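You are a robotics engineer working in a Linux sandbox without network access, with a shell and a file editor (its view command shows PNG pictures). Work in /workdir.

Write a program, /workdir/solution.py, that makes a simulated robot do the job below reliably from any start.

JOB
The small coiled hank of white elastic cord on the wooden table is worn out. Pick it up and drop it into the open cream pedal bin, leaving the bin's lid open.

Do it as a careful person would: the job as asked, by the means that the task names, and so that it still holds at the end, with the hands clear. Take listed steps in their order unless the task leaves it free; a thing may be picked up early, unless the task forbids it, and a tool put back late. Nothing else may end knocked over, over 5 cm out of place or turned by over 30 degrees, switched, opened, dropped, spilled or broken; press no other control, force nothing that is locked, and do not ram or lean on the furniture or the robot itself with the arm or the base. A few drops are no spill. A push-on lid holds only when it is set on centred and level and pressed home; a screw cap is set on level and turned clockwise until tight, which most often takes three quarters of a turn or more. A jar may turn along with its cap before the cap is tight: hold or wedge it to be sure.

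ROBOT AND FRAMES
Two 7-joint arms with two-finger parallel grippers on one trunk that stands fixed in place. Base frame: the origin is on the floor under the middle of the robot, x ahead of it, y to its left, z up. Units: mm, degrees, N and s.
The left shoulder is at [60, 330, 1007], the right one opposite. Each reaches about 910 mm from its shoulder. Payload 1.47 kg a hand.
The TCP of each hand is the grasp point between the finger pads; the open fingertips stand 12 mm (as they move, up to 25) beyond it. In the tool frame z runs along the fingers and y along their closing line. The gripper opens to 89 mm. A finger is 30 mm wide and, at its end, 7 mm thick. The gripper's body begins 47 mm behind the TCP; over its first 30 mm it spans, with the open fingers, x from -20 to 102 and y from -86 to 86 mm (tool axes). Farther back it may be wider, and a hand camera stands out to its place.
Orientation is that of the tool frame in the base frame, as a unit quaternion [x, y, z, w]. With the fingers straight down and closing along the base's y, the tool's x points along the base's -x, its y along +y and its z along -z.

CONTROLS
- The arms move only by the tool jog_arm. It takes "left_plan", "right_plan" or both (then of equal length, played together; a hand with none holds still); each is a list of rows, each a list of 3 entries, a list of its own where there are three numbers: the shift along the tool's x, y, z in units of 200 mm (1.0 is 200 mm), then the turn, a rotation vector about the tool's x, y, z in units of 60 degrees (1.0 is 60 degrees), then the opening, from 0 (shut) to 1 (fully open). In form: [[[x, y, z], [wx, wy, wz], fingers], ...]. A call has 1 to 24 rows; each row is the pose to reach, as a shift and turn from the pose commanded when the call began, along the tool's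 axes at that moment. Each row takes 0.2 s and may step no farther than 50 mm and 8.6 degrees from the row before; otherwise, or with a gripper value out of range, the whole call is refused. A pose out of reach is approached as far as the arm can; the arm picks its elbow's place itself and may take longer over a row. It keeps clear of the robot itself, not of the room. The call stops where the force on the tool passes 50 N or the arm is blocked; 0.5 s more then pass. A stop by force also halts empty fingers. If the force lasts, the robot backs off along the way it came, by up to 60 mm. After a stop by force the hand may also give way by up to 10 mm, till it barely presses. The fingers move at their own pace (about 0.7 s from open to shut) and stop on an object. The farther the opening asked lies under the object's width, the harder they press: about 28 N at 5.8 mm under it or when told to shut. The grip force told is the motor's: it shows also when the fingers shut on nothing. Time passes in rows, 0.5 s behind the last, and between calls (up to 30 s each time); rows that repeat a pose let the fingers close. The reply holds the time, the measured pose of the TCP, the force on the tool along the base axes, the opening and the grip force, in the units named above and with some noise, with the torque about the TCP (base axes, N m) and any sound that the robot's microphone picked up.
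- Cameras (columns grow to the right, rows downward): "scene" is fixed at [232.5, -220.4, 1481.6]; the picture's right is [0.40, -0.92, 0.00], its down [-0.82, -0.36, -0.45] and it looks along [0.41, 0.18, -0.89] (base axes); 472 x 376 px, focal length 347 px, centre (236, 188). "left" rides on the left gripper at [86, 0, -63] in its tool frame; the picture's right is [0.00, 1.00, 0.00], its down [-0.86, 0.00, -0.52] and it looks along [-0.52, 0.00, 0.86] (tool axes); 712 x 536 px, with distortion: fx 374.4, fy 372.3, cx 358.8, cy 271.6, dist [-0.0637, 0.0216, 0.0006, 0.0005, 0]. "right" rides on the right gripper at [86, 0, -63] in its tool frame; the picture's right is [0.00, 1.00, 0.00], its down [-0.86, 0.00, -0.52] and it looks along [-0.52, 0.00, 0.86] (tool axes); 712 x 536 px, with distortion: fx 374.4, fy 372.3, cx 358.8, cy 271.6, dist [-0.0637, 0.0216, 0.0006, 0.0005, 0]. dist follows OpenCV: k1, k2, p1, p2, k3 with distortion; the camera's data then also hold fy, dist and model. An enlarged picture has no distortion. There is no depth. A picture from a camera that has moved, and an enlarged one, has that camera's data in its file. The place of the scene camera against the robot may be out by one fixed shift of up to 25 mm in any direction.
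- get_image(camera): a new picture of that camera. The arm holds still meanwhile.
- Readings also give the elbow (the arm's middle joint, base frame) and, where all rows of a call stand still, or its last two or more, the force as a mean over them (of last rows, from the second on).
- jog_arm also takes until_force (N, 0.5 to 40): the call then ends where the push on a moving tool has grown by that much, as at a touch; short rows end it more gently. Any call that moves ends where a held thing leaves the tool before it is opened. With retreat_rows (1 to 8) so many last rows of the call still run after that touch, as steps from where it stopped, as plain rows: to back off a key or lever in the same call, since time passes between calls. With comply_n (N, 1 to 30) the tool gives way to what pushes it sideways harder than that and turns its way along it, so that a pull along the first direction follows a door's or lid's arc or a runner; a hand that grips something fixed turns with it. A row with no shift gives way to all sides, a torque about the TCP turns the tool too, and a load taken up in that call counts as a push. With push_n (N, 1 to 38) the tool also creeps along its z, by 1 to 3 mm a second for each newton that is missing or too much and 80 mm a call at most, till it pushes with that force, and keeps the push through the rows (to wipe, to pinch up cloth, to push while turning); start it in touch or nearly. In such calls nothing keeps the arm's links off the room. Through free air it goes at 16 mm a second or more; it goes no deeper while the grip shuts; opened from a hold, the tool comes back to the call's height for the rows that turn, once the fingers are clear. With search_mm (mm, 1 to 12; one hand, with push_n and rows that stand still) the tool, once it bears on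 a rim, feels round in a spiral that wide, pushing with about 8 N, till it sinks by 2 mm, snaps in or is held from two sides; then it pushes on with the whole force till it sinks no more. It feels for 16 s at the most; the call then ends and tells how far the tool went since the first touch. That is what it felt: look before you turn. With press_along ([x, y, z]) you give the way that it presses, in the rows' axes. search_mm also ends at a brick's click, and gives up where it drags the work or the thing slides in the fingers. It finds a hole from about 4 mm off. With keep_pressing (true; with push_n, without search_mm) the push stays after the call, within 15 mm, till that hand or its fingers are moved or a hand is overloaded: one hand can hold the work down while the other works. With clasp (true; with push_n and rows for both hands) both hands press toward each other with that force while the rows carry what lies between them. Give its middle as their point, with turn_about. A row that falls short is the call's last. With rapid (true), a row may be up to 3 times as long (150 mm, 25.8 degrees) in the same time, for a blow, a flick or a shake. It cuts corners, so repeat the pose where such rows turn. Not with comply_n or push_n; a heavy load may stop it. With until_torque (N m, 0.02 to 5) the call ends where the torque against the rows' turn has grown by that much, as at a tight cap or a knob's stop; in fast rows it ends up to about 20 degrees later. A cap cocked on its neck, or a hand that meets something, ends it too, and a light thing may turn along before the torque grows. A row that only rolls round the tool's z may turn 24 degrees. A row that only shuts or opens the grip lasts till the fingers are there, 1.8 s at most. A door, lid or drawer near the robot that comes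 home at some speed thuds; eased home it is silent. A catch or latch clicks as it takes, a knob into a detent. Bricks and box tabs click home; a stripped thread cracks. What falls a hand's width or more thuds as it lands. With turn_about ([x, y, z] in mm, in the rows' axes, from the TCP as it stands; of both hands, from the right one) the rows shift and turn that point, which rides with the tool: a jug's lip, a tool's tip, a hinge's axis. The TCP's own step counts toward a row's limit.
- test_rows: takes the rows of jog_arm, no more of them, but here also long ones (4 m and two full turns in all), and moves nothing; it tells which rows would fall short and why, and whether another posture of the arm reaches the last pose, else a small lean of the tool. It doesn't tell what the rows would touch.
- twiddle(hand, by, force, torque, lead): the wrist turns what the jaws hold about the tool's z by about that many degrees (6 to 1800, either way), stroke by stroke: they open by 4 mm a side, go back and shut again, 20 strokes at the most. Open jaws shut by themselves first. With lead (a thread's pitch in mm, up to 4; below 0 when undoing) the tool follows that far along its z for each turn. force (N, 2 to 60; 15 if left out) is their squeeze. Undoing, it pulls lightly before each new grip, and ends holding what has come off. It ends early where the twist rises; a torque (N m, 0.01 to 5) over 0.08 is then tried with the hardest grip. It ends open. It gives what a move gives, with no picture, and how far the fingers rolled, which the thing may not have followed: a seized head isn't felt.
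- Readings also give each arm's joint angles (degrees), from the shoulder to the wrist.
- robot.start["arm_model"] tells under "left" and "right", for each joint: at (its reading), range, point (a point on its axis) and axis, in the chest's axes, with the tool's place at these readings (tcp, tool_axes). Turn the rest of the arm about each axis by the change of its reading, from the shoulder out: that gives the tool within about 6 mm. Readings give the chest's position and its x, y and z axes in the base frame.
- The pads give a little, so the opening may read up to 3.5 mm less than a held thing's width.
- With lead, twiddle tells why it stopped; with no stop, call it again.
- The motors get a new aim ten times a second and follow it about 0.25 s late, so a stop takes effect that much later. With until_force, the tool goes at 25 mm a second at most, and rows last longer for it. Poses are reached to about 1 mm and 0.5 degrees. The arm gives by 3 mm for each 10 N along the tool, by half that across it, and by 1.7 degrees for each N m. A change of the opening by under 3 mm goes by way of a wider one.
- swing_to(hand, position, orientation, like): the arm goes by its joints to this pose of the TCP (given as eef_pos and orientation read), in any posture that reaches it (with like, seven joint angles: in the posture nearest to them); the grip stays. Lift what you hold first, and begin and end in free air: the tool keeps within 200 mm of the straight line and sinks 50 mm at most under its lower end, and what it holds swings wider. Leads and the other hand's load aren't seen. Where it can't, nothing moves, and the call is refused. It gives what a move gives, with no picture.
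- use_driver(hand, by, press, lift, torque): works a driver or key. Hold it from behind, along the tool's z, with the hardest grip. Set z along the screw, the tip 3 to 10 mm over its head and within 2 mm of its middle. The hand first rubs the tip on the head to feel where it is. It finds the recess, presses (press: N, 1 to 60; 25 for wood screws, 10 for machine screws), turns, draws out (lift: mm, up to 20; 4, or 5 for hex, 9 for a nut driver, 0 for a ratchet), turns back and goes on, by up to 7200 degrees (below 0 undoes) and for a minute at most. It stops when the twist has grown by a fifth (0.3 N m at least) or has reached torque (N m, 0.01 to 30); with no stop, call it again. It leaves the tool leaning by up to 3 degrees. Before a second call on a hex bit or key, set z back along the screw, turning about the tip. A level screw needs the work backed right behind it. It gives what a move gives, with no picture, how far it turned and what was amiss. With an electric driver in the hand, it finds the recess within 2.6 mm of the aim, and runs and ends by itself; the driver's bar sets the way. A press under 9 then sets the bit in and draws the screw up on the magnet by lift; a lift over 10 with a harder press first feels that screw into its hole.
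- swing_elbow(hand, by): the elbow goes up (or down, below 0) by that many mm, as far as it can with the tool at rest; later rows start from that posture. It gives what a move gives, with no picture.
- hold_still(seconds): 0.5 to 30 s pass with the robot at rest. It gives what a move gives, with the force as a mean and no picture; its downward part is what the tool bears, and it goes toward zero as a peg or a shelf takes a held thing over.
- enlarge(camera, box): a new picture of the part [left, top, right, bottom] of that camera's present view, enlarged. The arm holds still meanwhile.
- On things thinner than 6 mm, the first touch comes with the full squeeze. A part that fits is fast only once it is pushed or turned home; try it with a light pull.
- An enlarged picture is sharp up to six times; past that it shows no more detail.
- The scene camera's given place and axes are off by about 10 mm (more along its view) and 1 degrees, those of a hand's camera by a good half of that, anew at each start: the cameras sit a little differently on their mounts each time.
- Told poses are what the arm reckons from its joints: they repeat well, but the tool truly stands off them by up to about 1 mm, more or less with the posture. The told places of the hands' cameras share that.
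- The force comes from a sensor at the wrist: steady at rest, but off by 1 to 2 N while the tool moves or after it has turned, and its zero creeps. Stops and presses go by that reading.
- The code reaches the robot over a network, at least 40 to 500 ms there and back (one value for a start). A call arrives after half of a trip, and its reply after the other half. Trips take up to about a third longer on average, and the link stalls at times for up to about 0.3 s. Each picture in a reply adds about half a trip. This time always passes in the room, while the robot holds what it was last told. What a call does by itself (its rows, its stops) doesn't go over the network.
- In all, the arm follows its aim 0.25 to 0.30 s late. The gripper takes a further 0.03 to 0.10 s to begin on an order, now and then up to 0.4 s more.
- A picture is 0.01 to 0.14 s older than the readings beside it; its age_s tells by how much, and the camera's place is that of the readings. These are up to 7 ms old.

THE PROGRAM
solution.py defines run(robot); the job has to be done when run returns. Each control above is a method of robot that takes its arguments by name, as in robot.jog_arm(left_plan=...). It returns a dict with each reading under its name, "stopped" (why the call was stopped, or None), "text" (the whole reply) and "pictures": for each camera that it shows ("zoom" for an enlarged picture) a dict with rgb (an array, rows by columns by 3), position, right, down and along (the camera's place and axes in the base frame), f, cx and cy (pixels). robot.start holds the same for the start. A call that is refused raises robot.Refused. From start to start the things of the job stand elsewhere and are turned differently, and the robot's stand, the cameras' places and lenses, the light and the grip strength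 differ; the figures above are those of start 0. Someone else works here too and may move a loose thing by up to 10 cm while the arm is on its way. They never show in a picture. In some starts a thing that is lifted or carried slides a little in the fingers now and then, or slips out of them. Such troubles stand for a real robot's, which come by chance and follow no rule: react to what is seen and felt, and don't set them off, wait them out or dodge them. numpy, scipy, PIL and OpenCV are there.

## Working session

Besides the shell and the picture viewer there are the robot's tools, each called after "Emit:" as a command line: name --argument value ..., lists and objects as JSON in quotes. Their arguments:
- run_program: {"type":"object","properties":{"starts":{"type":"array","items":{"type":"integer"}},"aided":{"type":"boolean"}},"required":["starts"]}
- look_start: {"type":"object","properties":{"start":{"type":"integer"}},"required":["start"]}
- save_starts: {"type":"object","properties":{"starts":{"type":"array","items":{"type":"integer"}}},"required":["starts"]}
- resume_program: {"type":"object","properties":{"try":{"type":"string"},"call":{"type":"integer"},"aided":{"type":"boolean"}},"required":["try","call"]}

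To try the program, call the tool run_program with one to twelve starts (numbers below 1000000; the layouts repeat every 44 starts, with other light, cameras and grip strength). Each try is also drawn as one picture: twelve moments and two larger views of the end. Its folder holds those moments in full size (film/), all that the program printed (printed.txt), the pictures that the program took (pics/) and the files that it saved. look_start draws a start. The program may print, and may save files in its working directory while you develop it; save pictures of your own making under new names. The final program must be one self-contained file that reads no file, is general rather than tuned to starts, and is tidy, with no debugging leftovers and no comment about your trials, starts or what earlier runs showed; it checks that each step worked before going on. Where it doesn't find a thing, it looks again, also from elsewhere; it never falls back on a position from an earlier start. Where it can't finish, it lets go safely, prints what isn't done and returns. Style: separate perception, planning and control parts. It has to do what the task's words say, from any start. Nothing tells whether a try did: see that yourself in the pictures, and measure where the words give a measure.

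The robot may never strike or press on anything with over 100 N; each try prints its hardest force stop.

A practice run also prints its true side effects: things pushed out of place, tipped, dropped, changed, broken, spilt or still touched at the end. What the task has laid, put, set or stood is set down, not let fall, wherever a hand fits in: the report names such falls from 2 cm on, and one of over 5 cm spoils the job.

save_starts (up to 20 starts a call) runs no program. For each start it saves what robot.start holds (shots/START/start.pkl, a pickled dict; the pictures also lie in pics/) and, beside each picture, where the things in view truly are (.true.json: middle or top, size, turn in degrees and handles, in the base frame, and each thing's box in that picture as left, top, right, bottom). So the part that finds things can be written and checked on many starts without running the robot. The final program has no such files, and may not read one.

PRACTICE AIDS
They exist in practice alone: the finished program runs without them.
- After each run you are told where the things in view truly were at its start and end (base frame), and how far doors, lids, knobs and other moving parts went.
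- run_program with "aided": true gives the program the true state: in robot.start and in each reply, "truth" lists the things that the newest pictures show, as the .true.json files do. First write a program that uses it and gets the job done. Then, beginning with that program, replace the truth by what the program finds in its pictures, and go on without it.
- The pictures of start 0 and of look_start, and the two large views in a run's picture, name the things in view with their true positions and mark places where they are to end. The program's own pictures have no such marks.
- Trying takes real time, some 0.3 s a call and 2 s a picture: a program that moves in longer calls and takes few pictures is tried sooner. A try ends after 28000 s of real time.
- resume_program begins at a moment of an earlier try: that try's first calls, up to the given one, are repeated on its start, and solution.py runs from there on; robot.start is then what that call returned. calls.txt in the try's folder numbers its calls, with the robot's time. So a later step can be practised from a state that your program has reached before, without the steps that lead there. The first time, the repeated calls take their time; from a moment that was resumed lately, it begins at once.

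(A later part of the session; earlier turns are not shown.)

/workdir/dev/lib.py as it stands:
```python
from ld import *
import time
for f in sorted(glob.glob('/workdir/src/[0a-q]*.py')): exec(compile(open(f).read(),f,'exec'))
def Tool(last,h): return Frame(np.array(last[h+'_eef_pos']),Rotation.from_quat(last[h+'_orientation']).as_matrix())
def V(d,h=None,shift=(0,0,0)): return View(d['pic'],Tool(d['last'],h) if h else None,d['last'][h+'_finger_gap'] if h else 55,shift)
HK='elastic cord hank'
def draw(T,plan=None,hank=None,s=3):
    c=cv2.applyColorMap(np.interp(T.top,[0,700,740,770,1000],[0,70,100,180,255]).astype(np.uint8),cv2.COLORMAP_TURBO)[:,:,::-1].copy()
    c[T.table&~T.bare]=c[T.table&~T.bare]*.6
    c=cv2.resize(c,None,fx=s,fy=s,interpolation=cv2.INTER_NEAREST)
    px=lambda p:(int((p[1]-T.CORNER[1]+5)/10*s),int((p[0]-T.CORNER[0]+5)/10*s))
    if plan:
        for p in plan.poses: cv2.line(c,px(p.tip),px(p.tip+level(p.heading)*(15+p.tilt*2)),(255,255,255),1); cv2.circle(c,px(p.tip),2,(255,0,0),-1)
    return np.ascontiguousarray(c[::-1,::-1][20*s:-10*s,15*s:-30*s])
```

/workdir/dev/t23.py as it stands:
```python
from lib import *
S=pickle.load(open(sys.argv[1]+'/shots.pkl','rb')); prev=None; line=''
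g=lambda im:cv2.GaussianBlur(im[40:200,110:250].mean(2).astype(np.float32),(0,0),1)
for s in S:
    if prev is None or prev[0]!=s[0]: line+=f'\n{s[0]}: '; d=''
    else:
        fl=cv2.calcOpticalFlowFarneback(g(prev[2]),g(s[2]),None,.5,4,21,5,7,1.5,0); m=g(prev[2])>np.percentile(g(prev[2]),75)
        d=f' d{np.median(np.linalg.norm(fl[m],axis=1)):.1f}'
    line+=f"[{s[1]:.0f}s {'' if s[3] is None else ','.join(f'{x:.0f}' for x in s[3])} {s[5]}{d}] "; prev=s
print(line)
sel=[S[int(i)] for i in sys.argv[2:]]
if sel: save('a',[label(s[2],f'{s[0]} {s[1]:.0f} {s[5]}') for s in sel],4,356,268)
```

Emit:
run_program --starts '[15,89]' --aided true

```text
start 15: the program ran to its end; ended at 393 s after 289 calls; force stops 0; side effects: none; picture: runs/049_start15/film.png
truly, at the start (base frame, mm): elastic cord hank middle [452.0, 266.0, 753.0], turned 1.0 degrees; pedal bin middle [531.0, -401.0, 172.0], turned 128.0 degrees; cotton square middle [675.0, 34.0, 763.0], its own corners [[571.0, 136.0, 764.0], [569.0, -58.0, 763.0], [767.0, -61.0, 763.0], [768.0, 133.0, 763.0]], 100% lying open; wool pressing mat middle [680.0, 38.0, 756.0], turned -90.0 degrees; stiff felt square middle [715.0, 225.0, 751.0], turned -96.0 degrees; die press lever middle [756.0, 330.0, 881.0], turned to -0.0 degrees (shut 0.0, open 36.0); stiff felt square middle [783.0, 225.0, 751.0], turned -87.0 degrees
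truly, at the end (base frame, mm): elastic cord hank middle [399.0, 180.0, 753.0], turned -1.0 degrees; pedal bin middle [531.0, -401.0, 172.0], turned 128.0 degrees; cotton square middle [675.0, 34.0, 763.0], its own corners [[571.0, 136.0, 764.0], [569.0, -58.0, 763.0], [767.0, -61.0, 763.0], [768.0, 133.0, 763.0]], 100% lying open; wool pressing mat middle [680.0, 38.0, 756.0], turned -90.0 degrees; stiff felt square middle [715.0, 225.0, 751.0], turned -96.0 degrees
truly, parts that move: die press lever turns from 0 (shut) to 36 (open) degrees: -0 at the start, -0 to -0 on the way, -0 at the end

start 89: the program ran to its end; ended at 403 s after 315 calls; force stops 0; side effects: none; picture: runs/049_start89/film.png
truly, at the start (base frame, mm): elastic cord hank middle [675.0, 309.0, 753.0], turned -128.0 degrees; pedal bin middle [340.0, -431.0, 172.0], turned 28.0 degrees; cotton square middle [775.0, 34.0, 763.0], its own corners [[671.0, 136.0, 764.0], [669.0, -58.0, 763.0], [867.0, -61.0, 763.0], [868.0, 133.0, 763.0]], 100% lying open; wool pressing mat middle [780.0, 38.0, 756.0], turned -90.0 degrees; stiff felt square middle [815.0, 225.0, 751.0], turned -96.0 degrees
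truly, at the end (base frame, mm): elastic cord hank middle [494.0, 202.0, 752.0], turned 141.0 degrees; pedal bin middle [340.0, -431.0, 172.0], turned 28.0 degrees; stiff felt square middle [815.0, 225.0, 751.0], turned -96.0 degrees; cotton square middle [775.0, 34.0, 763.0], its own corners [[671.0, 136.0, 764.0], [669.0, -58.0, 763.0], [867.0, -61.0, 763.0], [868.0, 133.0, 763.0]], 100% lying open; wool pressing mat middle [780.0, 38.0, 756.0], turned -90.0 degrees; die press lever middle [856.0, 330.0, 881.0], turned to -0.0 degrees (shut 0.0, open 36.0); stiff felt square middle [883.0, 225.0, 751.0], turned -87.0 degrees; tailor's chalk middle [711.0, 532.0, 753.0], turned -70.0 degrees
truly, parts that move: die press lever turns from 0 (shut) to 36 (open) degrees: -0 at the start, -0 to -0 on the way, -0 at the end
```

```bash
cd /workdir && for r in runs/049_*; do echo $r; cat $r/res.txt; python dev/t23.py $r; done
```

```text
runs/049_start15
home [400.  180.  750.3] 110.0
C0 grip 0 turn 0 OK 34.4 None
C1 grip 2.5 turn 0 OK 25.8 None
C2 grip 2.5 turn 0 OK 25.9 None
C3 grip 2.5 turn 0 OK 25.7 None

C0 g0 t0: [96s 1,0,21 1.9] [99s 1,1,22 1.7 d0.7] [101s 0,0,21 1.5 d0.6] [103s 0,1,21 1.2 d0.6] [105s 1,1,22 2.1 d0.6] [107s 0,1,21 1.3 d0.7] [109s 1,1,21 1.9 d0.8] [112s 1,1,21 1.5 d0.8] [114s 1,1,21 1.5 d0.6] [116s 1,1,22 1.7 d0.9] [118s 1,1,21 1.9 d0.6] [120s 0,1,22 2.0 d0.9] [122s 1,1,21 1.7 d0.7] [124s -0,1,22 1.5 d0.7] [127s 0,0,22 1.6 d0.6] [129s -0,1,21 2.0 d0.6] 
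C1 g2.5 t0: [181s -2,1,22 7.9] [184s -2,1,21 7.4 d0.7] [186s -1,0,21 8.1 d0.5] [188s -2,0,21 7.4 d0.7] [190s -1,1,22 7.4 d0.5] [192s -1,1,22 7.7 d0.6] [194s -2,1,22 7.6 d0.5] [196s -2,-0,21 7.6 d0.7] [199s -2,1,21 7.8 d0.6] [201s -2,0,21 7.4 d0.7] [203s -2,-0,21 7.3 d0.6] [205s -1,1,22 7.8 d0.7] 
C2 g2.5 t0: [268s 0,1,22 7.6] [270s -0,1,22 7.2 d1.0] [272s 0,1,22 7.5 d0.8] [274s 0,1,22 7.6 d0.7] [277s -1,0,22 7.6 d0.6] [279s 0,0,21 7.3 d0.6] [281s -0,0,22 7.5 d0.7] [283s -0,0,21 7.5 d0.6] [285s -0,0,22 7.8 d0.6] [287s 0,1,21 7.2 d0.8] [290s -0,1,22 7.0 d0.6] [292s -0,0,21 7.6 d0.6] 
C3 g2.5 t0: [357s -1,1,21 7.5] [359s -1,1,22 7.1 d0.6] [361s -1,1,21 7.3 d0.9] [364s -1,1,22 7.4 d0.5] [366s -1,1,22 7.4 d0.6] [368s -1,1,22 6.8 d0.7] [370s -0,1,21 7.2 d0.8] [372s -1,1,22 8.2 d0.5] [374s -1,1,22 7.0 d0.4] [376s -1,1,22 7.2 d0.5] [378s -1,1,22 7.8 d0.4] [381s -1,1,22 7.3 d0.4] 
runs/049_start89
home [500.  200.  748.3] 110.0
C0 grip 0 turn 0 OK 30.4 None
C1 grip 2.5 turn 0 LOST 22.0 stopped in row 1 (left hand): the held thing left the tool; the commanded pose is now the measured one
   moved [-2.  -0.7]
C2 grip 2.5 turn 0 LOST 15.0 stopped in row 5 (left hand): the held thing left the tool; the commanded pose is now the measured one
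   moved [-24.8  60.4]
C3 grip 2.5 turn 0 OK 22.7 None

C0 g0 t0: [110s -4,-0,21 2.5] [112s -3,-0,22 2.0 d0.6] [114s -3,0,21 1.6 d0.9] [115s -3,-0,21 2.6 d0.9] [117s -4,0,22 2.1 d0.7] [119s -3,0,21 2.0 d0.7] [121s -4,0,22 2.6 d0.7] [123s -3,0,21 1.9 d0.6] [125s -3,0,22 2.3 d0.6] [127s -4,0,22 2.4 d0.8] [129s -3,-1,22 2.6 d0.5] [130s -4,0,22 2.0 d0.9] [132s -4,0,22 1.7 d0.7] [134s -3,0,22 1.8 d0.7] [136s -3,0,22 2.2 d0.8] [138s -4,-0,23 2.1 d0.9] 
C1 g2.5 t0: [200s -3,1,22 8.0] [202s -2,1,22 7.8 d0.5] [204s -2,1,22 7.9 d0.6] [206s -2,1,22 7.4 d0.7] [208s -2,0,22 7.2 d0.6] [210s -3,0,22 7.5 d0.8] [212s -3,1,22 7.3 d0.7] [214s -3,1,22 7.8 d0.8] [216s -2,0,22 7.3 d0.5] [218s -2,0,23 7.2 d0.8] [219s -2,0,22 7.0 d0.6] [221s -4,-0,73 0.0 d2.7] 
C2 g2.5 t0: [284s -5,0,21 7.9] [286s -6,1,22 7.1 d0.6] [288s -6,0,22 7.5 d0.6] [290s -6,0,21 7.6 d0.6] [291s -6,0,21 7.5 d0.7] [293s -6,1,22 7.4 d0.6] [295s -6,1,21 7.5 d0.5] [297s -6,0,22 7.3 d0.6] [299s -43,-53,72 0.1 d1.6] 
C3 g2.5 t0: [371s -7,-0,22 5.9] [373s -6,0,22 6.7 d0.8] [375s -7,0,22 6.3 d0.8] [376s -6,0,22 6.8 d0.7] [378s -7,0,22 7.2 d0.7] [380s -6,1,22 6.6 d0.9] [382s -6,1,22 6.5 d0.8] [384s -6,-0,22 6.5 d1.1] [386s -7,-0,22 6.6 d0.8] [388s -6,-0,22 6.6 d0.8] [390s -6,0,22 6.5 d0.6] [392s -6,0,22 7.1 d0.9] 
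```

```bash
cd /workdir; cat build.sh; wc -l src/*.py
```

```text
#!/bin/sh
cd /workdir
cat src/*.py > solution.py
[ "$1" = dbg ] && cat dev/dbg.py >> solution.py
[ -n "$2" ] && cat "$2" >> solution.py
python -m py_compile solution.py && rm -rf __pycache__ && wc -l solution.py
  118 src/0_head.py
   79 src/a_view.py
   24 src/b_stereo.py
   89 src/c_hank.py
   75 src/d_bin.py
  108 src/e_terrain.py
  279 src/p_plan.py
  163 src/r_arm.py
  222 src/s_job.py
 1157 total
```

```bash
cd /workdir; cat src/r_arm.py src/s_job.py
```

```text
# ------------------------------------------------------------------------------------------------- control

LIGHT_GRIP = (1.4, 2.2)  # N; ample for the hank, which a hard grip squeezes out of the fingertips
SEATING_GRIP = 3.6  # enough to turn it on the table until it lies squarely between the pads
GRIP_STIFFNESS = 3.3  # N for each mm that the asked gap lies under the hank's width
SLACK_GRIP = 0.45
GRAZING_FORCE = 0.6
SETTLING_TIME = 1.2


class Halt(Exception):
    """The job can't go on; the message says why."""


def enlarged(robot, camera, view, points):
    """A view of the part of a camera's present view that shows these points, at most six times enlarged."""
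    pixels = view.project(points).reshape(-1, 2)
    half = view.size / 2 * np.clip((np.ptp(pixels, axis=0) / view.size).max(), 1 / 6, 1)
    middle = np.clip((pixels.min(0) + pixels.max(0)) / 2, half, view.size - half)
    reply = robot.enlarge(camera=camera, box=[int(edge) for edge in (*(middle - half), *(middle + half))])
    return View(reply["pictures"]["zoom"], view.tool, view.gap, view.shift)


class Arm:
    """One arm with its gripper and camera."""

    def __init__(self, robot, hand):
        self.robot, self.hand, self.readings = robot, hand, robot.start
        self.aim, self.asked_gap = self.frame, OPEN_GAP
        camera = View(robot.start["pictures"][hand]).frame
        self.tool_in_camera = camera.inverse.then(self.frame)
        self.camera_shift, self.finger_views = np.zeros(3), []

    def read(self, name):
        return np.array(self.readings[f"{self.hand}_{name}"], float)

    @property
    def frame(self):
        return Frame(self.read("eef_pos"), Rotation.from_quat(self.read("orientation")).as_matrix())

    @property
    def pose(self):
        """The pose that the arm aims at; the last joint tells on which turn its heading lies."""
        _, across, along = self.aim.axes.T
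        rough = bearing(SHOULDERS[self.hand], self.aim.origin) + SIDES[self.hand] * self.read("joint angles")[6]
        heading = rough + wrap(np.degrees(np.arctan2(across[0], -across[1])) - rough)
        tilt = np.degrees(np.arctan2(along @ level(heading), -along[2]))
        return Pose(self.aim.carry((0, 0, TIP_SHUT)), heading, tilt)

    def _arrived(self, readings, aim):
        """Take in the outcome of a move and tell whether it reached its aim."""
        self.readings = readings
        arrived = not readings["stopped"] and np.linalg.norm(self.frame.origin - aim.origin) < 10
        self.aim = aim if arrived else self.frame
        return arrived

    def _jog(self, frames, **options):
        steps = [self.aim.inverse.then(frame) for frame in frames]
        rows = [[(step.origin / 200).tolist(), (Rotation.from_matrix(step.axes).as_rotvec(degrees=True) / 60).tolist(),
                 self.asked_gap / FULL_GAP] for step in steps]
        try:
            return self._arrived(self.robot.jog_arm(**{f"{self.hand}_plan": rows}, **options), frames[-1])
        except self.robot.Refused:
            return False

    def settle(self):
        """Let the arm come to rest; later moves are reckoned from where it really is."""
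        self.readings = self.robot.hold_still(seconds=SETTLING_TIME)
        self.aim = self.frame

    def follow(self, poses, stride=47.0, **options):
        """Move through the poses and tell whether the last one was reached."""
        frames = [pose.frame for pose in paced([self.pose, *poses], stride)]
        return all(self._jog(frames[first:first + 24], **options) for first in range(0, len(frames), 24))

    def swing(self, pose):
        """Go through free air to the pose, in an elbow-up posture."""
        side, frame = SIDES[self.hand], pose.frame
        direction = float(bearing(SHOULDERS[self.hand], frame.origin))
        posture = [-side * direction, 15, 0, 105, 0, 55, float(side * wrap(pose.heading - direction))]
        try:
            readings = self.robot.swing_to(hand=self.hand, position=frame.origin.tolist(), like=posture,
                                           orientation=Rotation.from_matrix(frame.axes).as_quat().tolist())
        except self.robot.Refused:
            return self.follow([pose])
        return self._arrived(readings, frame)

    def rise(self, terrain=None):
        """Go up to the height where the hand is clear of everything."""
        pose = self.pose
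        if pose.tip[2] < LOOK_HEIGHT - 20 and not self.follow(plan_rise(self.hand, pose, terrain)):
            raise Halt(f"the {self.hand} hand can't get clear")

    def park(self, terrain=None):
        """Take the hand out of the other one's way and out of the scene camera's view."""
        parked = parking_pose(self.hand)
        if np.linalg.norm(self.pose.tip - parked.tip) > 20:
            self.rise(terrain)
            if not self.swing(parked):
                raise Halt(f"the {self.hand} hand can't be parked")

    def touch_down(self):
        """Sink gently from about the carrying height; return the height of the ground that is felt, or None."""
        self.follow([self.pose.raised(-CARRY_HEIGHT - 24)], stride=3.0, until_force=3)
        if not self.readings["stopped"]:
            return None
        return self.frame.carry((-FINGER_WIDTH / 2, 0, tip_beyond(self.read("finger_gap"))))[2]

    def set_gap(self, gap):
        self.asked_gap = float(gap)
        self._jog([self.aim] * 3)

    def _graze(self, free):
        """Sink in small steps until the fingertips barely touch; `free` is the upward force that is read in the air."""
        for step, most in ((-0.4, 16), (0.3, 6)):
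            for _ in range(most):
                if (self.read("force")[2] - free > GRAZING_FORCE) == (step < 0):
                    break
                self._jog([self.pose.raised(step).frame] * 3)

    def pinch(self, pose, width):
        """From a pose just off the ground, seat something about this wide between the pads, then ease the grip."""
        self.follow([pose])
        self.settle()
        self.follow([pose])
        self.set_gap(width + 10)
        free, gap, seated = self.read("force")[2], width - 1.5, False
        self._graze(free)
        for attempt in range(16):
            self.set_gap(gap + 4)  # small steps would be lost in the gripper's play
            self.set_gap(gap)
            force = self.read("grip_force")
            seated = seated or force > SEATING_GRIP
            if self.read("force")[2] - free > 4 * GRAZING_FORCE:
                self.follow([self.pose.raised(0.4)])
            elif seated and LIGHT_GRIP[0] <= force <= LIGHT_GRIP[1] + 0.07 * attempt:
                return True
            wanted = np.mean(LIGHT_GRIP) if seated else SEATING_GRIP + 1
            gap += np.clip((force - wanted) / GRIP_STIFFNESS, -1.2, 1.5)
            if gap < np.clip(width - 6, 14.5, 20):
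                break
        return False

    def holds(self):
        """Whether something is between the pads; a slack grip is read a second time."""
        if self.read("grip_force") < SLACK_GRIP:
            self._jog([self.aim] * 2)
        return self.read("grip_force") >= SLACK_GRIP

    def look(self, at_rest=True):
        """A picture from the hand's camera, whose place is corrected by the opened fingers that it shows."""
        if at_rest:
            self.settle()
        view = View(self.robot.get_image(camera=self.hand)["pictures"][self.hand], gap=self.read("finger_gap"))
        view.tool = view.frame.then(self.tool_in_camera)
        if abs(view.gap - OPEN_GAP) < 1:
            self.finger_views = self.finger_views[-2:] + [view]
            shift = mounting_error(self.finger_views)
            self.camera_shift = self.camera_shift if shift is None else shift
        view.shift = self.camera_shift
        return view


class Job:
    """The steps of the job, each one checked, and what has been learnt about the room."""
    MOST_ATTEMPTS = 20
    MOST_RELAYS = 3

    def __init__(self, robot):
        self.robot = robot
        self.arms = {hand: Arm(robot, hand) for hand in SHOULDERS}
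        self.clouds, self.terrain, self.bin, self.empty_bin = {}, None, None, None
        self.table_height = USUAL_TABLE_HEIGHT
        self.hand, self.place = None, None  # the hand whose turn it is, and where the hank is expected
        self.relays, self.misses = 0, []

    def do(self):
        for arm in self.arms.values():
            arm.set_gap(OPEN_GAP)
            arm.rise()
        self.find_bin()
        for _ in range(self.MOST_ATTEMPTS):
            hank, plan = self.choose_plan()
            if hank is None or self.attempt(hank, plan):
                return
        raise Halt("the hank could not be held all the way to the bin")

    def choose_plan(self):
        """The hank and a plan for it, after a fresh look at the whole room if need be; neither if it is in the bin."""
        for afresh in (False, True):
            if afresh:
                self.clouds, self.terrain = {}, None
                self.find_bin()
            hank = self.look_for_hank()
            if hank is None:
                return None, None
            self.terrain = Terrain(self.clouds.values(), self.bin, self.table_height)
            missed = [pose for lie, pose in self.misses if lie.lies_as(hank, 10)]
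            for tight_spot in (None, hank.centre):
                self.terrain.tight_spot = tight_spot
                plan = plan_job(hank, self.terrain, self.hand, missed, self.relays < self.MOST_RELAYS)
                if plan:
                    return hank, plan
        raise Halt("neither hand has a free way to the hank and on to the bin")

    def attempt(self, hank, plan):
        """Carry out the plan as far as it works; tell whether the hank ended in the bin."""
        if plan.hand != self.hand:
            self.survey(plan.hand, hank.centre)
        arm, self.hand = self.arms[plan.hand], plan.hand
        if not self.pick_up(arm, hank, plan.poses[0]):
            self.misses.append((hank, plan.poses[0]))
            return False
        if plan.next_hand is None:
            return self.drop(arm, plan.poses)
        self.relay(arm, plan.poses)
        self.hand, self.place, self.relays = plan.next_hand, arm.pose.tip, self.relays + 1
        return False

    def park(self, but=None):
        for hand, arm in self.arms.items():
            if hand != but:
                arm.park(self.terrain)

    def scene(self):
        return View(self.robot.get_image(camera="scene")["pictures"]["scene"])

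    def survey(self, hand, target):
        """Take a stereo pair from above the target; return its last view and its surface points."""
        self.park(but=hand)
        arm, (first_pose, second_pose) = self.arms[hand], stereo_poses(hand, target)
        arm.rise(self.terrain)
        if not arm.swing(first_pose):
            raise Halt(f"the {hand} hand was stopped on its way to look")
        first = arm.look()
        if not arm.follow([second_pose]):
            raise Halt(f"the {hand} hand was stopped while it looked")
        second = arm.look()
        first.shift = second.shift
        points = stereo_points(first, second)
        self.clouds[(hand, *np.round(target[:2] / 100))] = points  # a new look at a place replaces the old one
        return second, points

    def find_bin(self):
        """Check from above what looks like the bin to the scene camera, then search the whole floor ahead."""
        self.park()
        for place in bin_mouths(self.scene(), WORK_MIDDLE, WORK_RADIUS, 0.3)[:3] + SEARCH_PLACES:
            for _ in range(2):
                view, points = self.survey(nearest_hand(place), place)
                found = (confirm_bin(mouth, points) for mouth in bin_mouths(view, place, 400, 0.5))
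                self.bin = next(filter(None, found), None)
                if self.bin is None:
                    break
                if span(self.bin.centre, place) < 100:
                    self.empty_bin = self.look_into_bin()
                    return
                place = self.bin.centre
        raise Halt("the open bin was not found")

    def likely_places(self):
        """Where to look for the hank and with which hand, in turn; ends early if it shows in the bin."""
        if self.place is not None:
            yield self.hand, self.place
            if self.shows_in_bin():
                return
        self.park()
        scene = self.scene()
        for spot in pink_spots(scene, at_height(WORK_MIDDLE, self.table_height), WORK_RADIUS, 6):
            hank = find_hank(enlarged(self.robot, "scene", scene, spot), spot, 40)
            if hank:
                yield nearest_hand(hank.centre), hank.centre
        for place in SEARCH_PLACES:
            yield nearest_hand(place), place
        raise Halt("the hank was found neither on the table nor in the bin")

    def look_for_hank(self):
        """The hank, with a hand standing above it, or None if it already lies in the bin."""
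        for hand, place in self.likely_places():
            hank = self.survey_hank(hand, at_height(place, self.table_height))
            if hank and span(hank.centre, place) > 100:
                hank = self.survey_hank(hand, hank.centre)
            if hank:
                if self.terrain is None:
                    self.survey(hand, 0.6 * hank.centre + 0.2 * (SHOULDERS[hand] + self.bin.centre))
                self.hand, self.place = hand, hank.centre
                return hank
        return None

    def survey_hank(self, hand, place):
        """The hank near this place, or None; the first look at it also measures the table's height."""
        view, points = self.survey(hand, place)
        if self.terrain is not None:
            return hank_on_ground(view, levelled(points, self.table_height), place)
        hank = hank_on_ground(view, points, place)
        if hank:
            self.table_height = table_level(points, hank)
        return hank

    def pick_up(self, arm, hank, start):
        """Grasp the hank in the orientation of `start` and lift it; on failure the hand ends open, over the table."""
        def goal(height=0.0):
            return grasp_pose(hank, start.heading, start.tilt).raised(height)

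        def sighted(height, tolerance):
            again = find_hank(arm.look(), at_height(hank.centre, height), 40)
            return again if again and again.lies_as(hank, tolerance) else None

        way, expected_ground = plan_travel(arm.hand, arm.pose, goal(CARRY_HEIGHT), self.terrain), hank.ground
        if not (way and arm.follow(way) and (hank := sighted(hank.centre[2], 25))):
            return False
        above = goal(CARRY_HEIGHT)
        ground = arm.touch_down() if arm.follow([above]) else None
        if ground is not None and (hank := sighted(ground + HANK_THICKNESS / 2, 14)):
            above = goal(CARRY_HEIGHT)
            if arm.pinch(goal(), hank.width(start.heading + 90)):
                self.table_height += ground - expected_ground
                if arm.follow([above]) and arm.holds():
                    return True
        arm.set_gap(OPEN_GAP)
        arm.follow([above])
        return False

    def set_down(self, arm):
        """Lay what the hand still holds on the table below it and come up again with open fingers."""
        above = arm.pose
        if arm.holds():
            arm.touch_down()
        arm.set_gap(OPEN_GAP)
        arm.follow([above])

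    def relay(self, arm, poses):
        if not arm.follow(poses[1:]):
            arm.follow(way_back(poses, arm.pose))
        self.set_down(arm)

    def drop(self, arm, poses):
        """Carry the hank to the bin and let it go low over the mouth; tell whether it shows in there."""
        high = [pose for pose in poses if pose.tip[2] > LID_LEVEL + BIN_RADIUS + 40]
        way = poses[len(high):]
        arrived = arm.follow(high[1:]) and arm.holds() and self.bin_still_there(arm)
        if arrived and arm.follow(way) and arm.holds():
            arm.set_gap(OPEN_GAP)
            landed = band_shows_in(self.bin, self.bin_bottom(arm))
            arm.follow(way_back(poses[len(high) - 1:], arm.pose))
            return landed or self.shows_in_bin()
        if arm.holds():
            arm.follow(way_back(poses, arm.pose))
            self.set_down(arm)
            self.find_bin()
        else:
            arm.set_gap(OPEN_GAP)
        return False

    def bin_still_there(self, arm):
        for look, tolerance in ((lambda: arm.look(at_rest=False), 25), (self.scene, 45)):
            mouths = bin_mouths(look(), self.bin.centre, 150, 0.4)
            if mouths:
                return span(mouths[0], self.bin.centre) < tolerance
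        return False

    def bin_bottom(self, arm):
        return enlarged(self.robot, arm.hand, arm.look(), level_grid(self.bin.bottom, BIN_RADIUS, BIN_RADIUS))

    def look_into_bin(self):
        hand = nearest_hand(self.bin.centre)
        self.survey(hand, self.bin.centre)
        return self.bin_bottom(self.arms[hand])

    def shows_in_bin(self):
        """Whether the hank shows from above, by its band or, if the pedal's bar hides that, by its white cord."""
        view = self.look_into_bin()
        return band_shows_in(self.bin, view) or cord_has_come_into(self.bin, self.empty_bin, view)


def run(robot):
    job = Job(robot)
    try:
        job.do()
        print("Done: the hank lies in the bin.")
    except (Halt, robot.Refused) as reason:
        print(f"Not done: putting the hank into the bin, because {reason}.")
    try:
        job.park()
    except (Halt, robot.Refused) as reason:
        print(f"Not done: parking the hands, because {reason}.")
```

```bash
cd /workdir; cat src/0_head.py src/p_plan.py
```

```text
"""Pick up the hank of elastic cord and drop it into the open pedal bin.

Perception finds the hank, the bin and the relief of the room in the pictures. Planning chooses the
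hand, the grasp and the way to the bin. Control moves the arms and checks every step.
Lengths are in mm and angles in degrees, in the robot's base frame unless said otherwise.
"""
from dataclasses import dataclass, replace

import cv2
import numpy as np
from scipy import ndimage
from scipy.spatial import cKDTree
from scipy.spatial.transform import Rotation

# The hank lying flat, about its middle: a loop and a cut tail, tied by a pink band.
HANK_OUTLINE = np.array([
    (-14.6, -6.1), (-2.5, -11.9), (-2.9, -6.7), (-2.2, 0.5), (2.5, -2.9), (7.9, -4.6), (10.6, -3.7), (14.6, 4.6),
    (13.0, 8.0), (8.9, 10.6), (4.0, 11.9), (-0.8, 10.9), (-2.8, 7.7), (-5.3, 6.2), (-5.3, 3.5), (-9.8, 1.1)])
HANK_BAND = np.array([-2.5, 3.8])
HANK_THICKNESS = 7.0
TAIL_NORMAL = 62.0  # closing along this direction lays one pad flat on the cut tail

BIN_RADIUS = 125.0
BIN_HEIGHT = 345.0
BIN_BOTTOM = 25.0
LID_OFFSET = 148.0  # from the bin's axis to the middle of the upright lid
LID_LEVEL = 474.0
USUAL_TABLE_HEIGHT = 750.0  # only aims the first look

SHOULDERS = {"left": np.array([60.0, 330.0, 1007.0]), "right": np.array([60.0, -330.0, 1007.0])}
SIDES = {"left": 1, "right": -1}
FULL_GAP = 88.9
OPEN_GAP = 55.0
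FINGER_WIDTH = 30.0
TIP_OPEN = 22.3  # fingertips beyond the TCP at OPEN_GAP
TIP_SHUT = 25.4  # and when shut on the hank
UP = np.array([0.0, 0.0, 1.0])


# ------------------------------------------------------------------------------------------------ geometry

def wrap(angle, period=360.0):
    return (angle + period / 2) % period - period / 2


def level(angle):
    """Horizontal unit vectors at these angles from the x axis."""
    angle = np.radians(angle)
    return np.stack([np.cos(angle), np.sin(angle), np.zeros_like(angle)], -1)


def bearing(origin, target):
    offset = np.asarray(target) - origin
    return np.degrees(np.arctan2(offset[..., 1], offset[..., 0]))


def span(a, b):
    """Horizontal distance."""
    return np.linalg.norm(np.asarray(a)[..., :2] - np.asarray(b)[..., :2], axis=-1)


def at_height(point, z):
    return np.array([point[0], point[1], z], float)


def tip_beyond(gap):
    """How far the fingertips stand beyond the TCP at this gap."""
    return np.interp(gap, (25, OPEN_GAP), (TIP_SHUT, TIP_OPEN))


def level_grid(centre, half, step):
    """A square of points on the level of `centre`, with x along the columns and y along the rows."""
    offsets = np.arange(-round(half / step), round(half / step) + 1) * step
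    x, y = np.meshgrid(centre[0] + offsets, centre[1] + offsets)
    return np.stack([x, y, np.full(x.shape, float(centre[2]))], -1)


@dataclass
class Frame:
    """An origin and its axes, as columns; that of a tool has the TCP as its origin."""
    origin: np.ndarray
    axes: np.ndarray

    @property
    def inverse(self):
        return Frame(-self.origin @ self.axes, self.axes.T)

    def carry(self, points):
        return self.origin + np.asarray(points, float) @ self.axes.T

    def then(self, inner):
        return Frame(self.carry(inner.origin), self.axes @ inner.axes)


@dataclass
class Pose:
    """A tool pose with a level closing line, or an array of them.

    The fingers end at `tip` when shut and lean from straight down by `tilt` toward `heading`, the camera's side.
    """
    tip: np.ndarray
    heading: float
    tilt: float

    @property
    def axes(self):
        ahead, tilt = level(self.heading), np.radians(self.tilt)[..., None]
        x, z = ahead * np.cos(tilt) + UP * np.sin(tilt), ahead * np.sin(tilt) - UP * np.cos(tilt)
        return np.stack([x, np.cross(z, x), z], -1)

    @property
    def frame(self):
        return Frame(self.tip - TIP_SHUT * self.axes[..., 2], self.axes)

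    def raised(self, by):
        return replace(self, tip=self.tip + by * UP)


# ------------------------------------------------------------------------------------------------ planning

WRIST_BEHIND_TIP = 272.0
WRIST_OFFSET = 76.0  # of the wrist joint from the tool's axis
WRIST_REACH = (230.0, 647.0)  # from the shoulder
MOST_TWIST = 125.0  # of the heading against the arm's own direction

# Spheres round the hand, with a margin: middle from the fingertips along the tool's axes, and radius.
FINGER_SPHERE = ((0, 0, -25), 35)
HAND_SPHERES = [((0, 30, -75), 40), ((0, -30, -75), 40), ((86, 0, -91), 55), ((50, 0, -125), 55),
                ((0, 0, -135), 65), ((0, 0, -205), 85), ((0, 0, -WRIST_BEHIND_TIP), 85)]
# Round wrist and forearm: middle from the wrist joint toward the shoulder and outward, and radius.
WRIST_SPHERES = [(0, 0, 90), (0, 55, 80), (80, 55, 75), (80, 0, 85), (160, 25, 90), (240, 0, 90)]

HEADINGS, TILTS = np.meshgrid(np.arange(-204, 205, 6.0), np.arange(0, 56, 5.0), indexing="ij")
TURN_COSTS = 0.004 * np.hypot(*(np.indices((3, 3)) - 1))
# How poorly the hank sits between the pads, by the angle of their closing line from the tail's normal.
SEAT_COSTS = np.array([(-90, 3.4), (-75, 4.2), (-60, 4.2), (-44, 2.6), (-28, 1.0), (-12, 0.15), (0, 0.0), (12, 0.3),
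                       (30, 1.3), (45, 2.6), (58, 2.1), (76, 2.1), (90, 3.4)])
# How far behind the hank's outermost points the lowest corner of the pads is set, by their tilt.
CORNER_LEADS = np.array([(0, 12.0), (5, 7.0), (15, 3.5), (30, 1.5), (55, -1.0)])
NEVER = 1e6
STRIDE = 44.0
GROUND_CLEARANCE = 1.5  # of the fingertips before they feel for the ground
CARRY_HEIGHT = 45.0  # and while they carry
LOWEST_RELEASE = BIN_HEIGHT + 35
RELAY_COST = 0.3  # small, for only a good hold should leave the table
LOOK_HEIGHT = 1075.0  # of the fingertips, above all that stands in the room

WORK_MIDDLE, WORK_RADIUS = np.array([650.0, 0.0, 0.0]), 800.0
SEARCH_PLACES = [np.array([x, y, 0.0]) for y in (150, -250, 550) for x in (750, 450)]


@dataclass
class Plan:
    """Poses from above the hank to where it is let go: over the bin or, for a relay, above a spot on the table."""
    hand: str
    poses: list
    cost: float
    next_hand: str = None  # the hand that takes over after a relay


def unit(vectors):
    return vectors / np.linalg.norm(vectors, axis=-1, keepdims=True)


def wrist_joint(hand, pose):
    """Its place, and the direction along its axis in which the forearm bulges."""
    along = pose.axes[..., 2]
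    behind = pose.tip - WRIST_BEHIND_TIP * along
    axis = unit(np.cross(along, SHOULDERS[hand] - behind))
    return behind + WRIST_OFFSET * np.cross(axis, along), SIDES[hand] * axis


def stretch(hand, pose):
    return np.linalg.norm(wrist_joint(hand, pose)[0] - SHOULDERS[hand], axis=-1)


def in_reach(hand, pose, spare=0.0):
    length, twist = stretch(hand, pose), np.abs(pose.heading - bearing(SHOULDERS[hand], pose.tip))
    return (length > WRIST_REACH[0]) & (length < WRIST_REACH[1] - spare) & (twist < MOST_TWIST)


def in_the_clear(hand, pose, terrain, touching=False):
    """Whether hand and forearm stay off the room; `touching` leaves the fingers out."""
    axes, (wrist, outward) = pose.axes, wrist_joint(hand, pose)
    inward = unit(SHOULDERS[hand] - wrist)
    spheres = [(pose.tip + axes @ middle, radius) for middle, radius in HAND_SPHERES + [FINGER_SPHERE] * (not touching)]
    spheres += [(wrist + back * inward + aside * outward, radius) for back, aside, radius in WRIST_SPHERES]
    return np.all([terrain.clears(centres, radius) for centres, radius in spheres], axis=0)


def strides(*corners):
    """Points along straight legs between the corners, at most one stride apart."""
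    points = [corners[0]]
    for a, b in zip(corners, corners[1:]):
        points += list(np.linspace(a, b, int(np.ceil(np.linalg.norm(b - a) / STRIDE - 1e-6)) + 1)[1:])
    return points


def paced(poses, stride):
    """The poses after the first, filled in so that no step is longer than the stride or turns too far."""
    steps = []
    for a, b in zip(poses, poses[1:]):
        length, turn = np.linalg.norm(b.frame.origin - a.frame.origin), np.hypot(b.heading - a.heading, b.tilt - a.tilt)
        for share in np.linspace(0, 1, int(max(length / stride, turn / 7.9)) + 2)[1:]:
            steps.append(Pose(a.tip + share * (b.tip - a.tip), a.heading + share * (b.heading - a.heading),
                              a.tilt + share * (b.tilt - a.tilt)))
    return steps


def cost_off(heading, tilt):
    """A cost for every orientation that grows with its difference from the given one."""
    return np.hypot(HEADINGS - heading, TILTS - tilt)


class Course:
    """The cheapest way to turn the tool while its tip passes through given points, in reach and in the clear.

    `end_costs[i]` is the cost of ending at point i in each orientation, `wait_costs[i]` that of turning there.
    """

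    def __init__(self, hand, tips, terrain, end_costs, wait_costs):
        self.tips, self.end_costs, self.wait_costs = tips, end_costs, wait_costs
        self.costs = [np.full(HEADINGS.shape, NEVER)] * (len(tips) + 1)
        for i in reversed(range(len(tips))):
            poses = Pose(tips[i], HEADINGS, TILTS)
            barred = NEVER * ~(in_reach(hand, poses) & in_the_clear(hand, poses, terrain))
            cost, last = np.maximum(np.minimum(end_costs[i], self._after_turn(self.costs[i + 1])), barred), None
            while not np.array_equal(cost, last):
                cost, last = np.maximum(np.minimum(cost, self._after_turn(cost) + wait_costs[i]), barred), cost
            self.costs[i] = cost

    @staticmethod
    def _after_turn(cost):
        return ndimage.grey_erosion(cost, structure=-TURN_COSTS, mode="constant", cval=NEVER)

    def best(self, start_costs):
        """The poses and the cost of the cheapest course, or (None, NEVER)."""
        totals = start_costs + self.costs[0]
        if totals.min() >= NEVER:
            return None, NEVER
        i, (row, column), poses = 0, np.unravel_index(totals.argmin(), totals.shape), []
        while True:
            poses.append(Pose(self.tips[i], HEADINGS[row, column], TILTS[row, column]))
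            if np.broadcast_to(self.end_costs[i], totals.shape)[row, column] <= self.costs[i][row, column]:
                return poses, float(totals.min())
            options = np.array([np.pad(cost, 1, constant_values=NEVER)[row:row + 3, column:column + 3] + TURN_COSTS
                                for cost in (self.costs[i] + self.wait_costs[i], self.costs[i + 1])])
            advance, down, right = np.unravel_index(options.argmin(), options.shape)
            i, row, column = i + advance, row + down - 1, column + right - 1


def plan_travel(hand, start, goal, terrain):
    """Poses that take the hand from one pose to another, going up and down at the lower end as steeply as it can."""
    low, high = sorted((start.tip, goal.tip), key=lambda tip: tip[2])
    for share in (0.7, 0.35, 0.0):
        tips = strides(start.tip, low + share * (high[2] - low[2]) * UP, goal.tip)
        end_costs = [NEVER] * (len(tips) - 1) + [cost_off(goal.heading, goal.tilt)]
        course = Course(hand, tips, terrain, end_costs, [0.02] * len(tips))
        poses, cost = course.best(cost_off(start.heading, start.tilt))
        if cost < 25:
            return poses[1:-1] + [goal]
    return None


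def way_back(poses, here):
    """The poses that were passed on the way here, last first."""
    marks = np.array([pose.frame.carry((100, 0, 0)) for pose in [here, *poses]])  # off the axis, so that turns count
    nearest = np.linalg.norm(marks[1:] - marks[0], axis=1).argmin()
    return poses[nearest::-1]


def nearest_hand(place):
    return min(SHOULDERS, key=lambda hand: span(SHOULDERS[hand], place))


def parking_pose(hand):
    return Pose(np.array([330.0, 600.0 * SIDES[hand], LOOK_HEIGHT]), 45.0 * SIDES[hand], 0.0)


def overhead_pose(hand, target):
    """A pose from which the hand camera looks straight down, as nearly above the target as the arm reaches."""
    heading = bearing(SHOULDERS[hand], target)
    distances = np.arange(max(span(SHOULDERS[hand], target) - 50, 340), 250, -10)
    tips = (at_height(SHOULDERS[hand] + distance * level(heading), LOOK_HEIGHT) for distance in distances)
    return next(pose for pose in (Pose(tip, heading, 30.0) for tip in tips) if in_reach(hand, pose, spare=44))


def stereo_poses(hand, target):
    pose = overhead_pose(hand, target)
    return [replace(pose, tip=pose.tip + aside * level(pose.heading + 90)) for aside in (30, -30)]


def plan_rise(hand, start, terrain):
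    """Poses up to the look height: round what is known to stand there, else straight up and within reach."""
    way = terrain and plan_travel(hand, start, overhead_pose(hand, start.tip), terrain)
    shoulder = SHOULDERS[hand]
    top = shoulder + min(span(shoulder, start.tip), 480) * level(bearing(shoulder, start.tip))
    return way or [replace(start, tip=at_height(top, LOOK_HEIGHT))]


def grasp_pose(hank, heading, tilt):
    """The pose just clear of the ground in which the lowest parts of the pads face the hank's outermost points."""
    ahead, across = level(heading), level(heading + 90)
    outline = hank.outline - hank.centre
    along, depth = ahead @ outline.T, across @ outline.T
    middle = (depth.max(-1) + depth.min(-1)) / 2
    weights = [np.exp(side * depth / 0.7) for side in (1, -1)]
    contact = sum((weight * along).sum(-1) / weight.sum(-1) for weight in weights) / 2
    corner = contact - np.interp(tilt, *CORNER_LEADS.T)
    pose = Pose(at_height(hank.centre, hank.ground + GROUND_CLEARANCE), heading, tilt)
    offset = middle[..., None] * across + corner[..., None] * ahead + FINGER_WIDTH / 2 * pose.axes[..., 0]
    return replace(pose, tip=pose.tip + offset)


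def footing_cost(poses, hank, terrain):
    """How badly the ends of the open fingers would stand on something beside the hank, or off the table."""
    ends = np.array([poses.tip + poses.axes @ (x, y, 0) for x in np.linspace(-18, 18, 7) for y in (-38, -26, 26, 38)])
    steps = np.interp(hank.relief(ends), (4.5, 8, 100), (0, 13, 105))  # low relief is noise; steps get a margin
    overlap = (steps - (ends[..., 2] - hank.ground).clip(min=0)).max(0)
    return 0.4 * overlap.clip(0, 15) + 0.3 * (terrain.top[terrain.index(ends)] < hank.ground - 20).mean(0)


def grasp_costs(hand, hank, terrain, missed=()):
    """For each orientation: how poorly the pads would hold the hank, NEVER where the hand can't get there."""
    poses = grasp_pose(hank, HEADINGS, TILTS)
    off_tail = wrap(hank.side * (HEADINGS + 90 - hank.yaw) - TAIL_NORMAL, 180)
    costs = np.interp(off_tail, *SEAT_COSTS.T) + footing_cost(poses, hank, terrain)
    costs += 0.7 * (TILTS / 30) ** 2 + np.abs(HEADINGS - bearing(SHOULDERS[hand], hank.centre)) / 500
    for miss in missed:
        costs += (np.abs(wrap(HEADINGS - miss.heading, 180)) < 9) + 0.3 * (np.abs(TILTS - miss.tilt) < 8)
    costs += np.interp(stretch(hand, poses) - WRIST_REACH[1], (-10, 0), (0, 0.5))
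    return np.where(in_reach(hand, poses) & in_the_clear(hand, poses, terrain, touching=True), costs, NEVER)


def safest_turning_point(start, goal, terrain):
    """The point to carry the hank through so that it spends as little of the way as possible over the floor."""
    risk = terrain.slip_risk()
    options = np.vstack([terrain.cells[terrain.depth_in(terrain.table) > 15], start])
    shares = np.linspace(0, 1, 30)[:, None, None]
    totals = sum(risk[terrain.index(end + shares * (options - end))].mean(0) * span(options, end)
                 for end in (start, goal))
    return at_height(options[(totals + 0.01 * span(options, goal)).argmin()], start[2])


def plan_drop(hand, start, start_costs, terrain):
    """The best way from `start` to a low release over the bin's mouth."""
    risk, centre, plans = terrain.slip_risk(), terrain.bin.centre, []
    over_table = terrain.table[terrain.index(start)]
    routes = [([safest_turning_point(start, centre, terrain)], 0.0)] * bool(over_table) + [([], 0.5)]
    for via, route_cost in routes:
        for drop in [centre, *(centre + 45 * level(np.arange(0, 360, 60.0)))]:
            tips = strides(start, *via, at_height(drop, start[2]), at_height(drop, LOWEST_RELEASE))
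            fall_costs = np.interp([tip[2] for tip in tips], (LOWEST_RELEASE, 500, 600, 800), (0, 0.6, 2.5, 8))
            end_costs = [cost + TILTS / 400 if span(tip, drop) < 1 else NEVER for tip, cost in zip(tips, fall_costs)]
            wait_costs = [0.01 + 0.2 * risk[terrain.index(tip)] + 0.03 * (not terrain.table[terrain.index(tip)])
                          for tip in tips]
            poses, cost = Course(hand, tips, terrain, end_costs, wait_costs).best(start_costs)
            if poses:
                plans.append(Plan(hand, poses, cost + route_cost + span(drop, centre) / 150))
    return min(plans, key=lambda plan: plan.cost, default=None)


def plan_relay(hank, start, grasps, terrain):
    """The best way to lay the hank on bare table, where a hand that gets low at the bin can take it well."""
    hand = min(grasps, key=lambda name: grasps[name].min())
    room = terrain.depth_in(terrain.bare)
    spots, cramped = terrain.cells[room > 50], (90 - room[room > 50]).clip(min=0)
    if grasps[hand].min() >= NEVER or not len(spots):
        return None
    first = np.unravel_index(grasps[hand].argmin(), HEADINGS.shape)
    start_costs = np.where(grasps[hand] == grasps[hand][first], 0, NEVER)
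    plans = []
    for taker, shoulder in SHOULDERS.items():
        spot = spots[(span(spots, shoulder).clip(min=600) + 0.3 * span(spots, terrain.bin.centre) + cramped).argmin()]
        facing = bearing(shoulder, spot)
        moved = Hank(at_height(spot, hank.centre[2]), facing + 90 - hank.side * TAIL_NORMAL, hank.side)
        above = at_height(spot, start[2])
        onward = plan_drop(taker, above, grasp_costs(taker, moved, terrain), terrain)
        askew = np.abs(wrap(hank.yaw + HEADINGS - HEADINGS[first] - moved.yaw, 180))
        tips = strides(start, safest_turning_point(start, above, terrain), above)
        end_costs = [NEVER] * (len(tips) - 1) + [askew / 60 + np.abs(TILTS - TILTS[first]) / 10]
        poses, cost = Course(hand, tips, terrain, end_costs, [0.01] * len(tips)).best(start_costs)
        if onward and poses:
            plans.append(Plan(hand, poses, RELAY_COST + cost + onward.cost, taker))
    return min(plans, key=lambda plan: plan.cost, default=None)


def plan_job(hank, terrain, ready_hand, missed, may_relay):
    """The best plan for the hank as it lies, or None; the hand that is already there is preferred."""
    start = at_height(hank.centre, hank.ground + CARRY_HEIGHT)
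    grasps = {hand: grasp_costs(hand, hank, terrain, missed) + 0.15 * (hand != ready_hand) for hand in SHOULDERS}
    plans = [plan_drop(hand, start, costs, terrain) for hand, costs in grasps.items() if costs.min() < NEVER]
    if may_relay and all(plan is None or plan.cost > RELAY_COST for plan in plans):
        plans.append(plan_relay(hank, start, grasps, terrain))
    return min((plan for plan in plans if plan), key=lambda plan: plan.cost, default=None)
```

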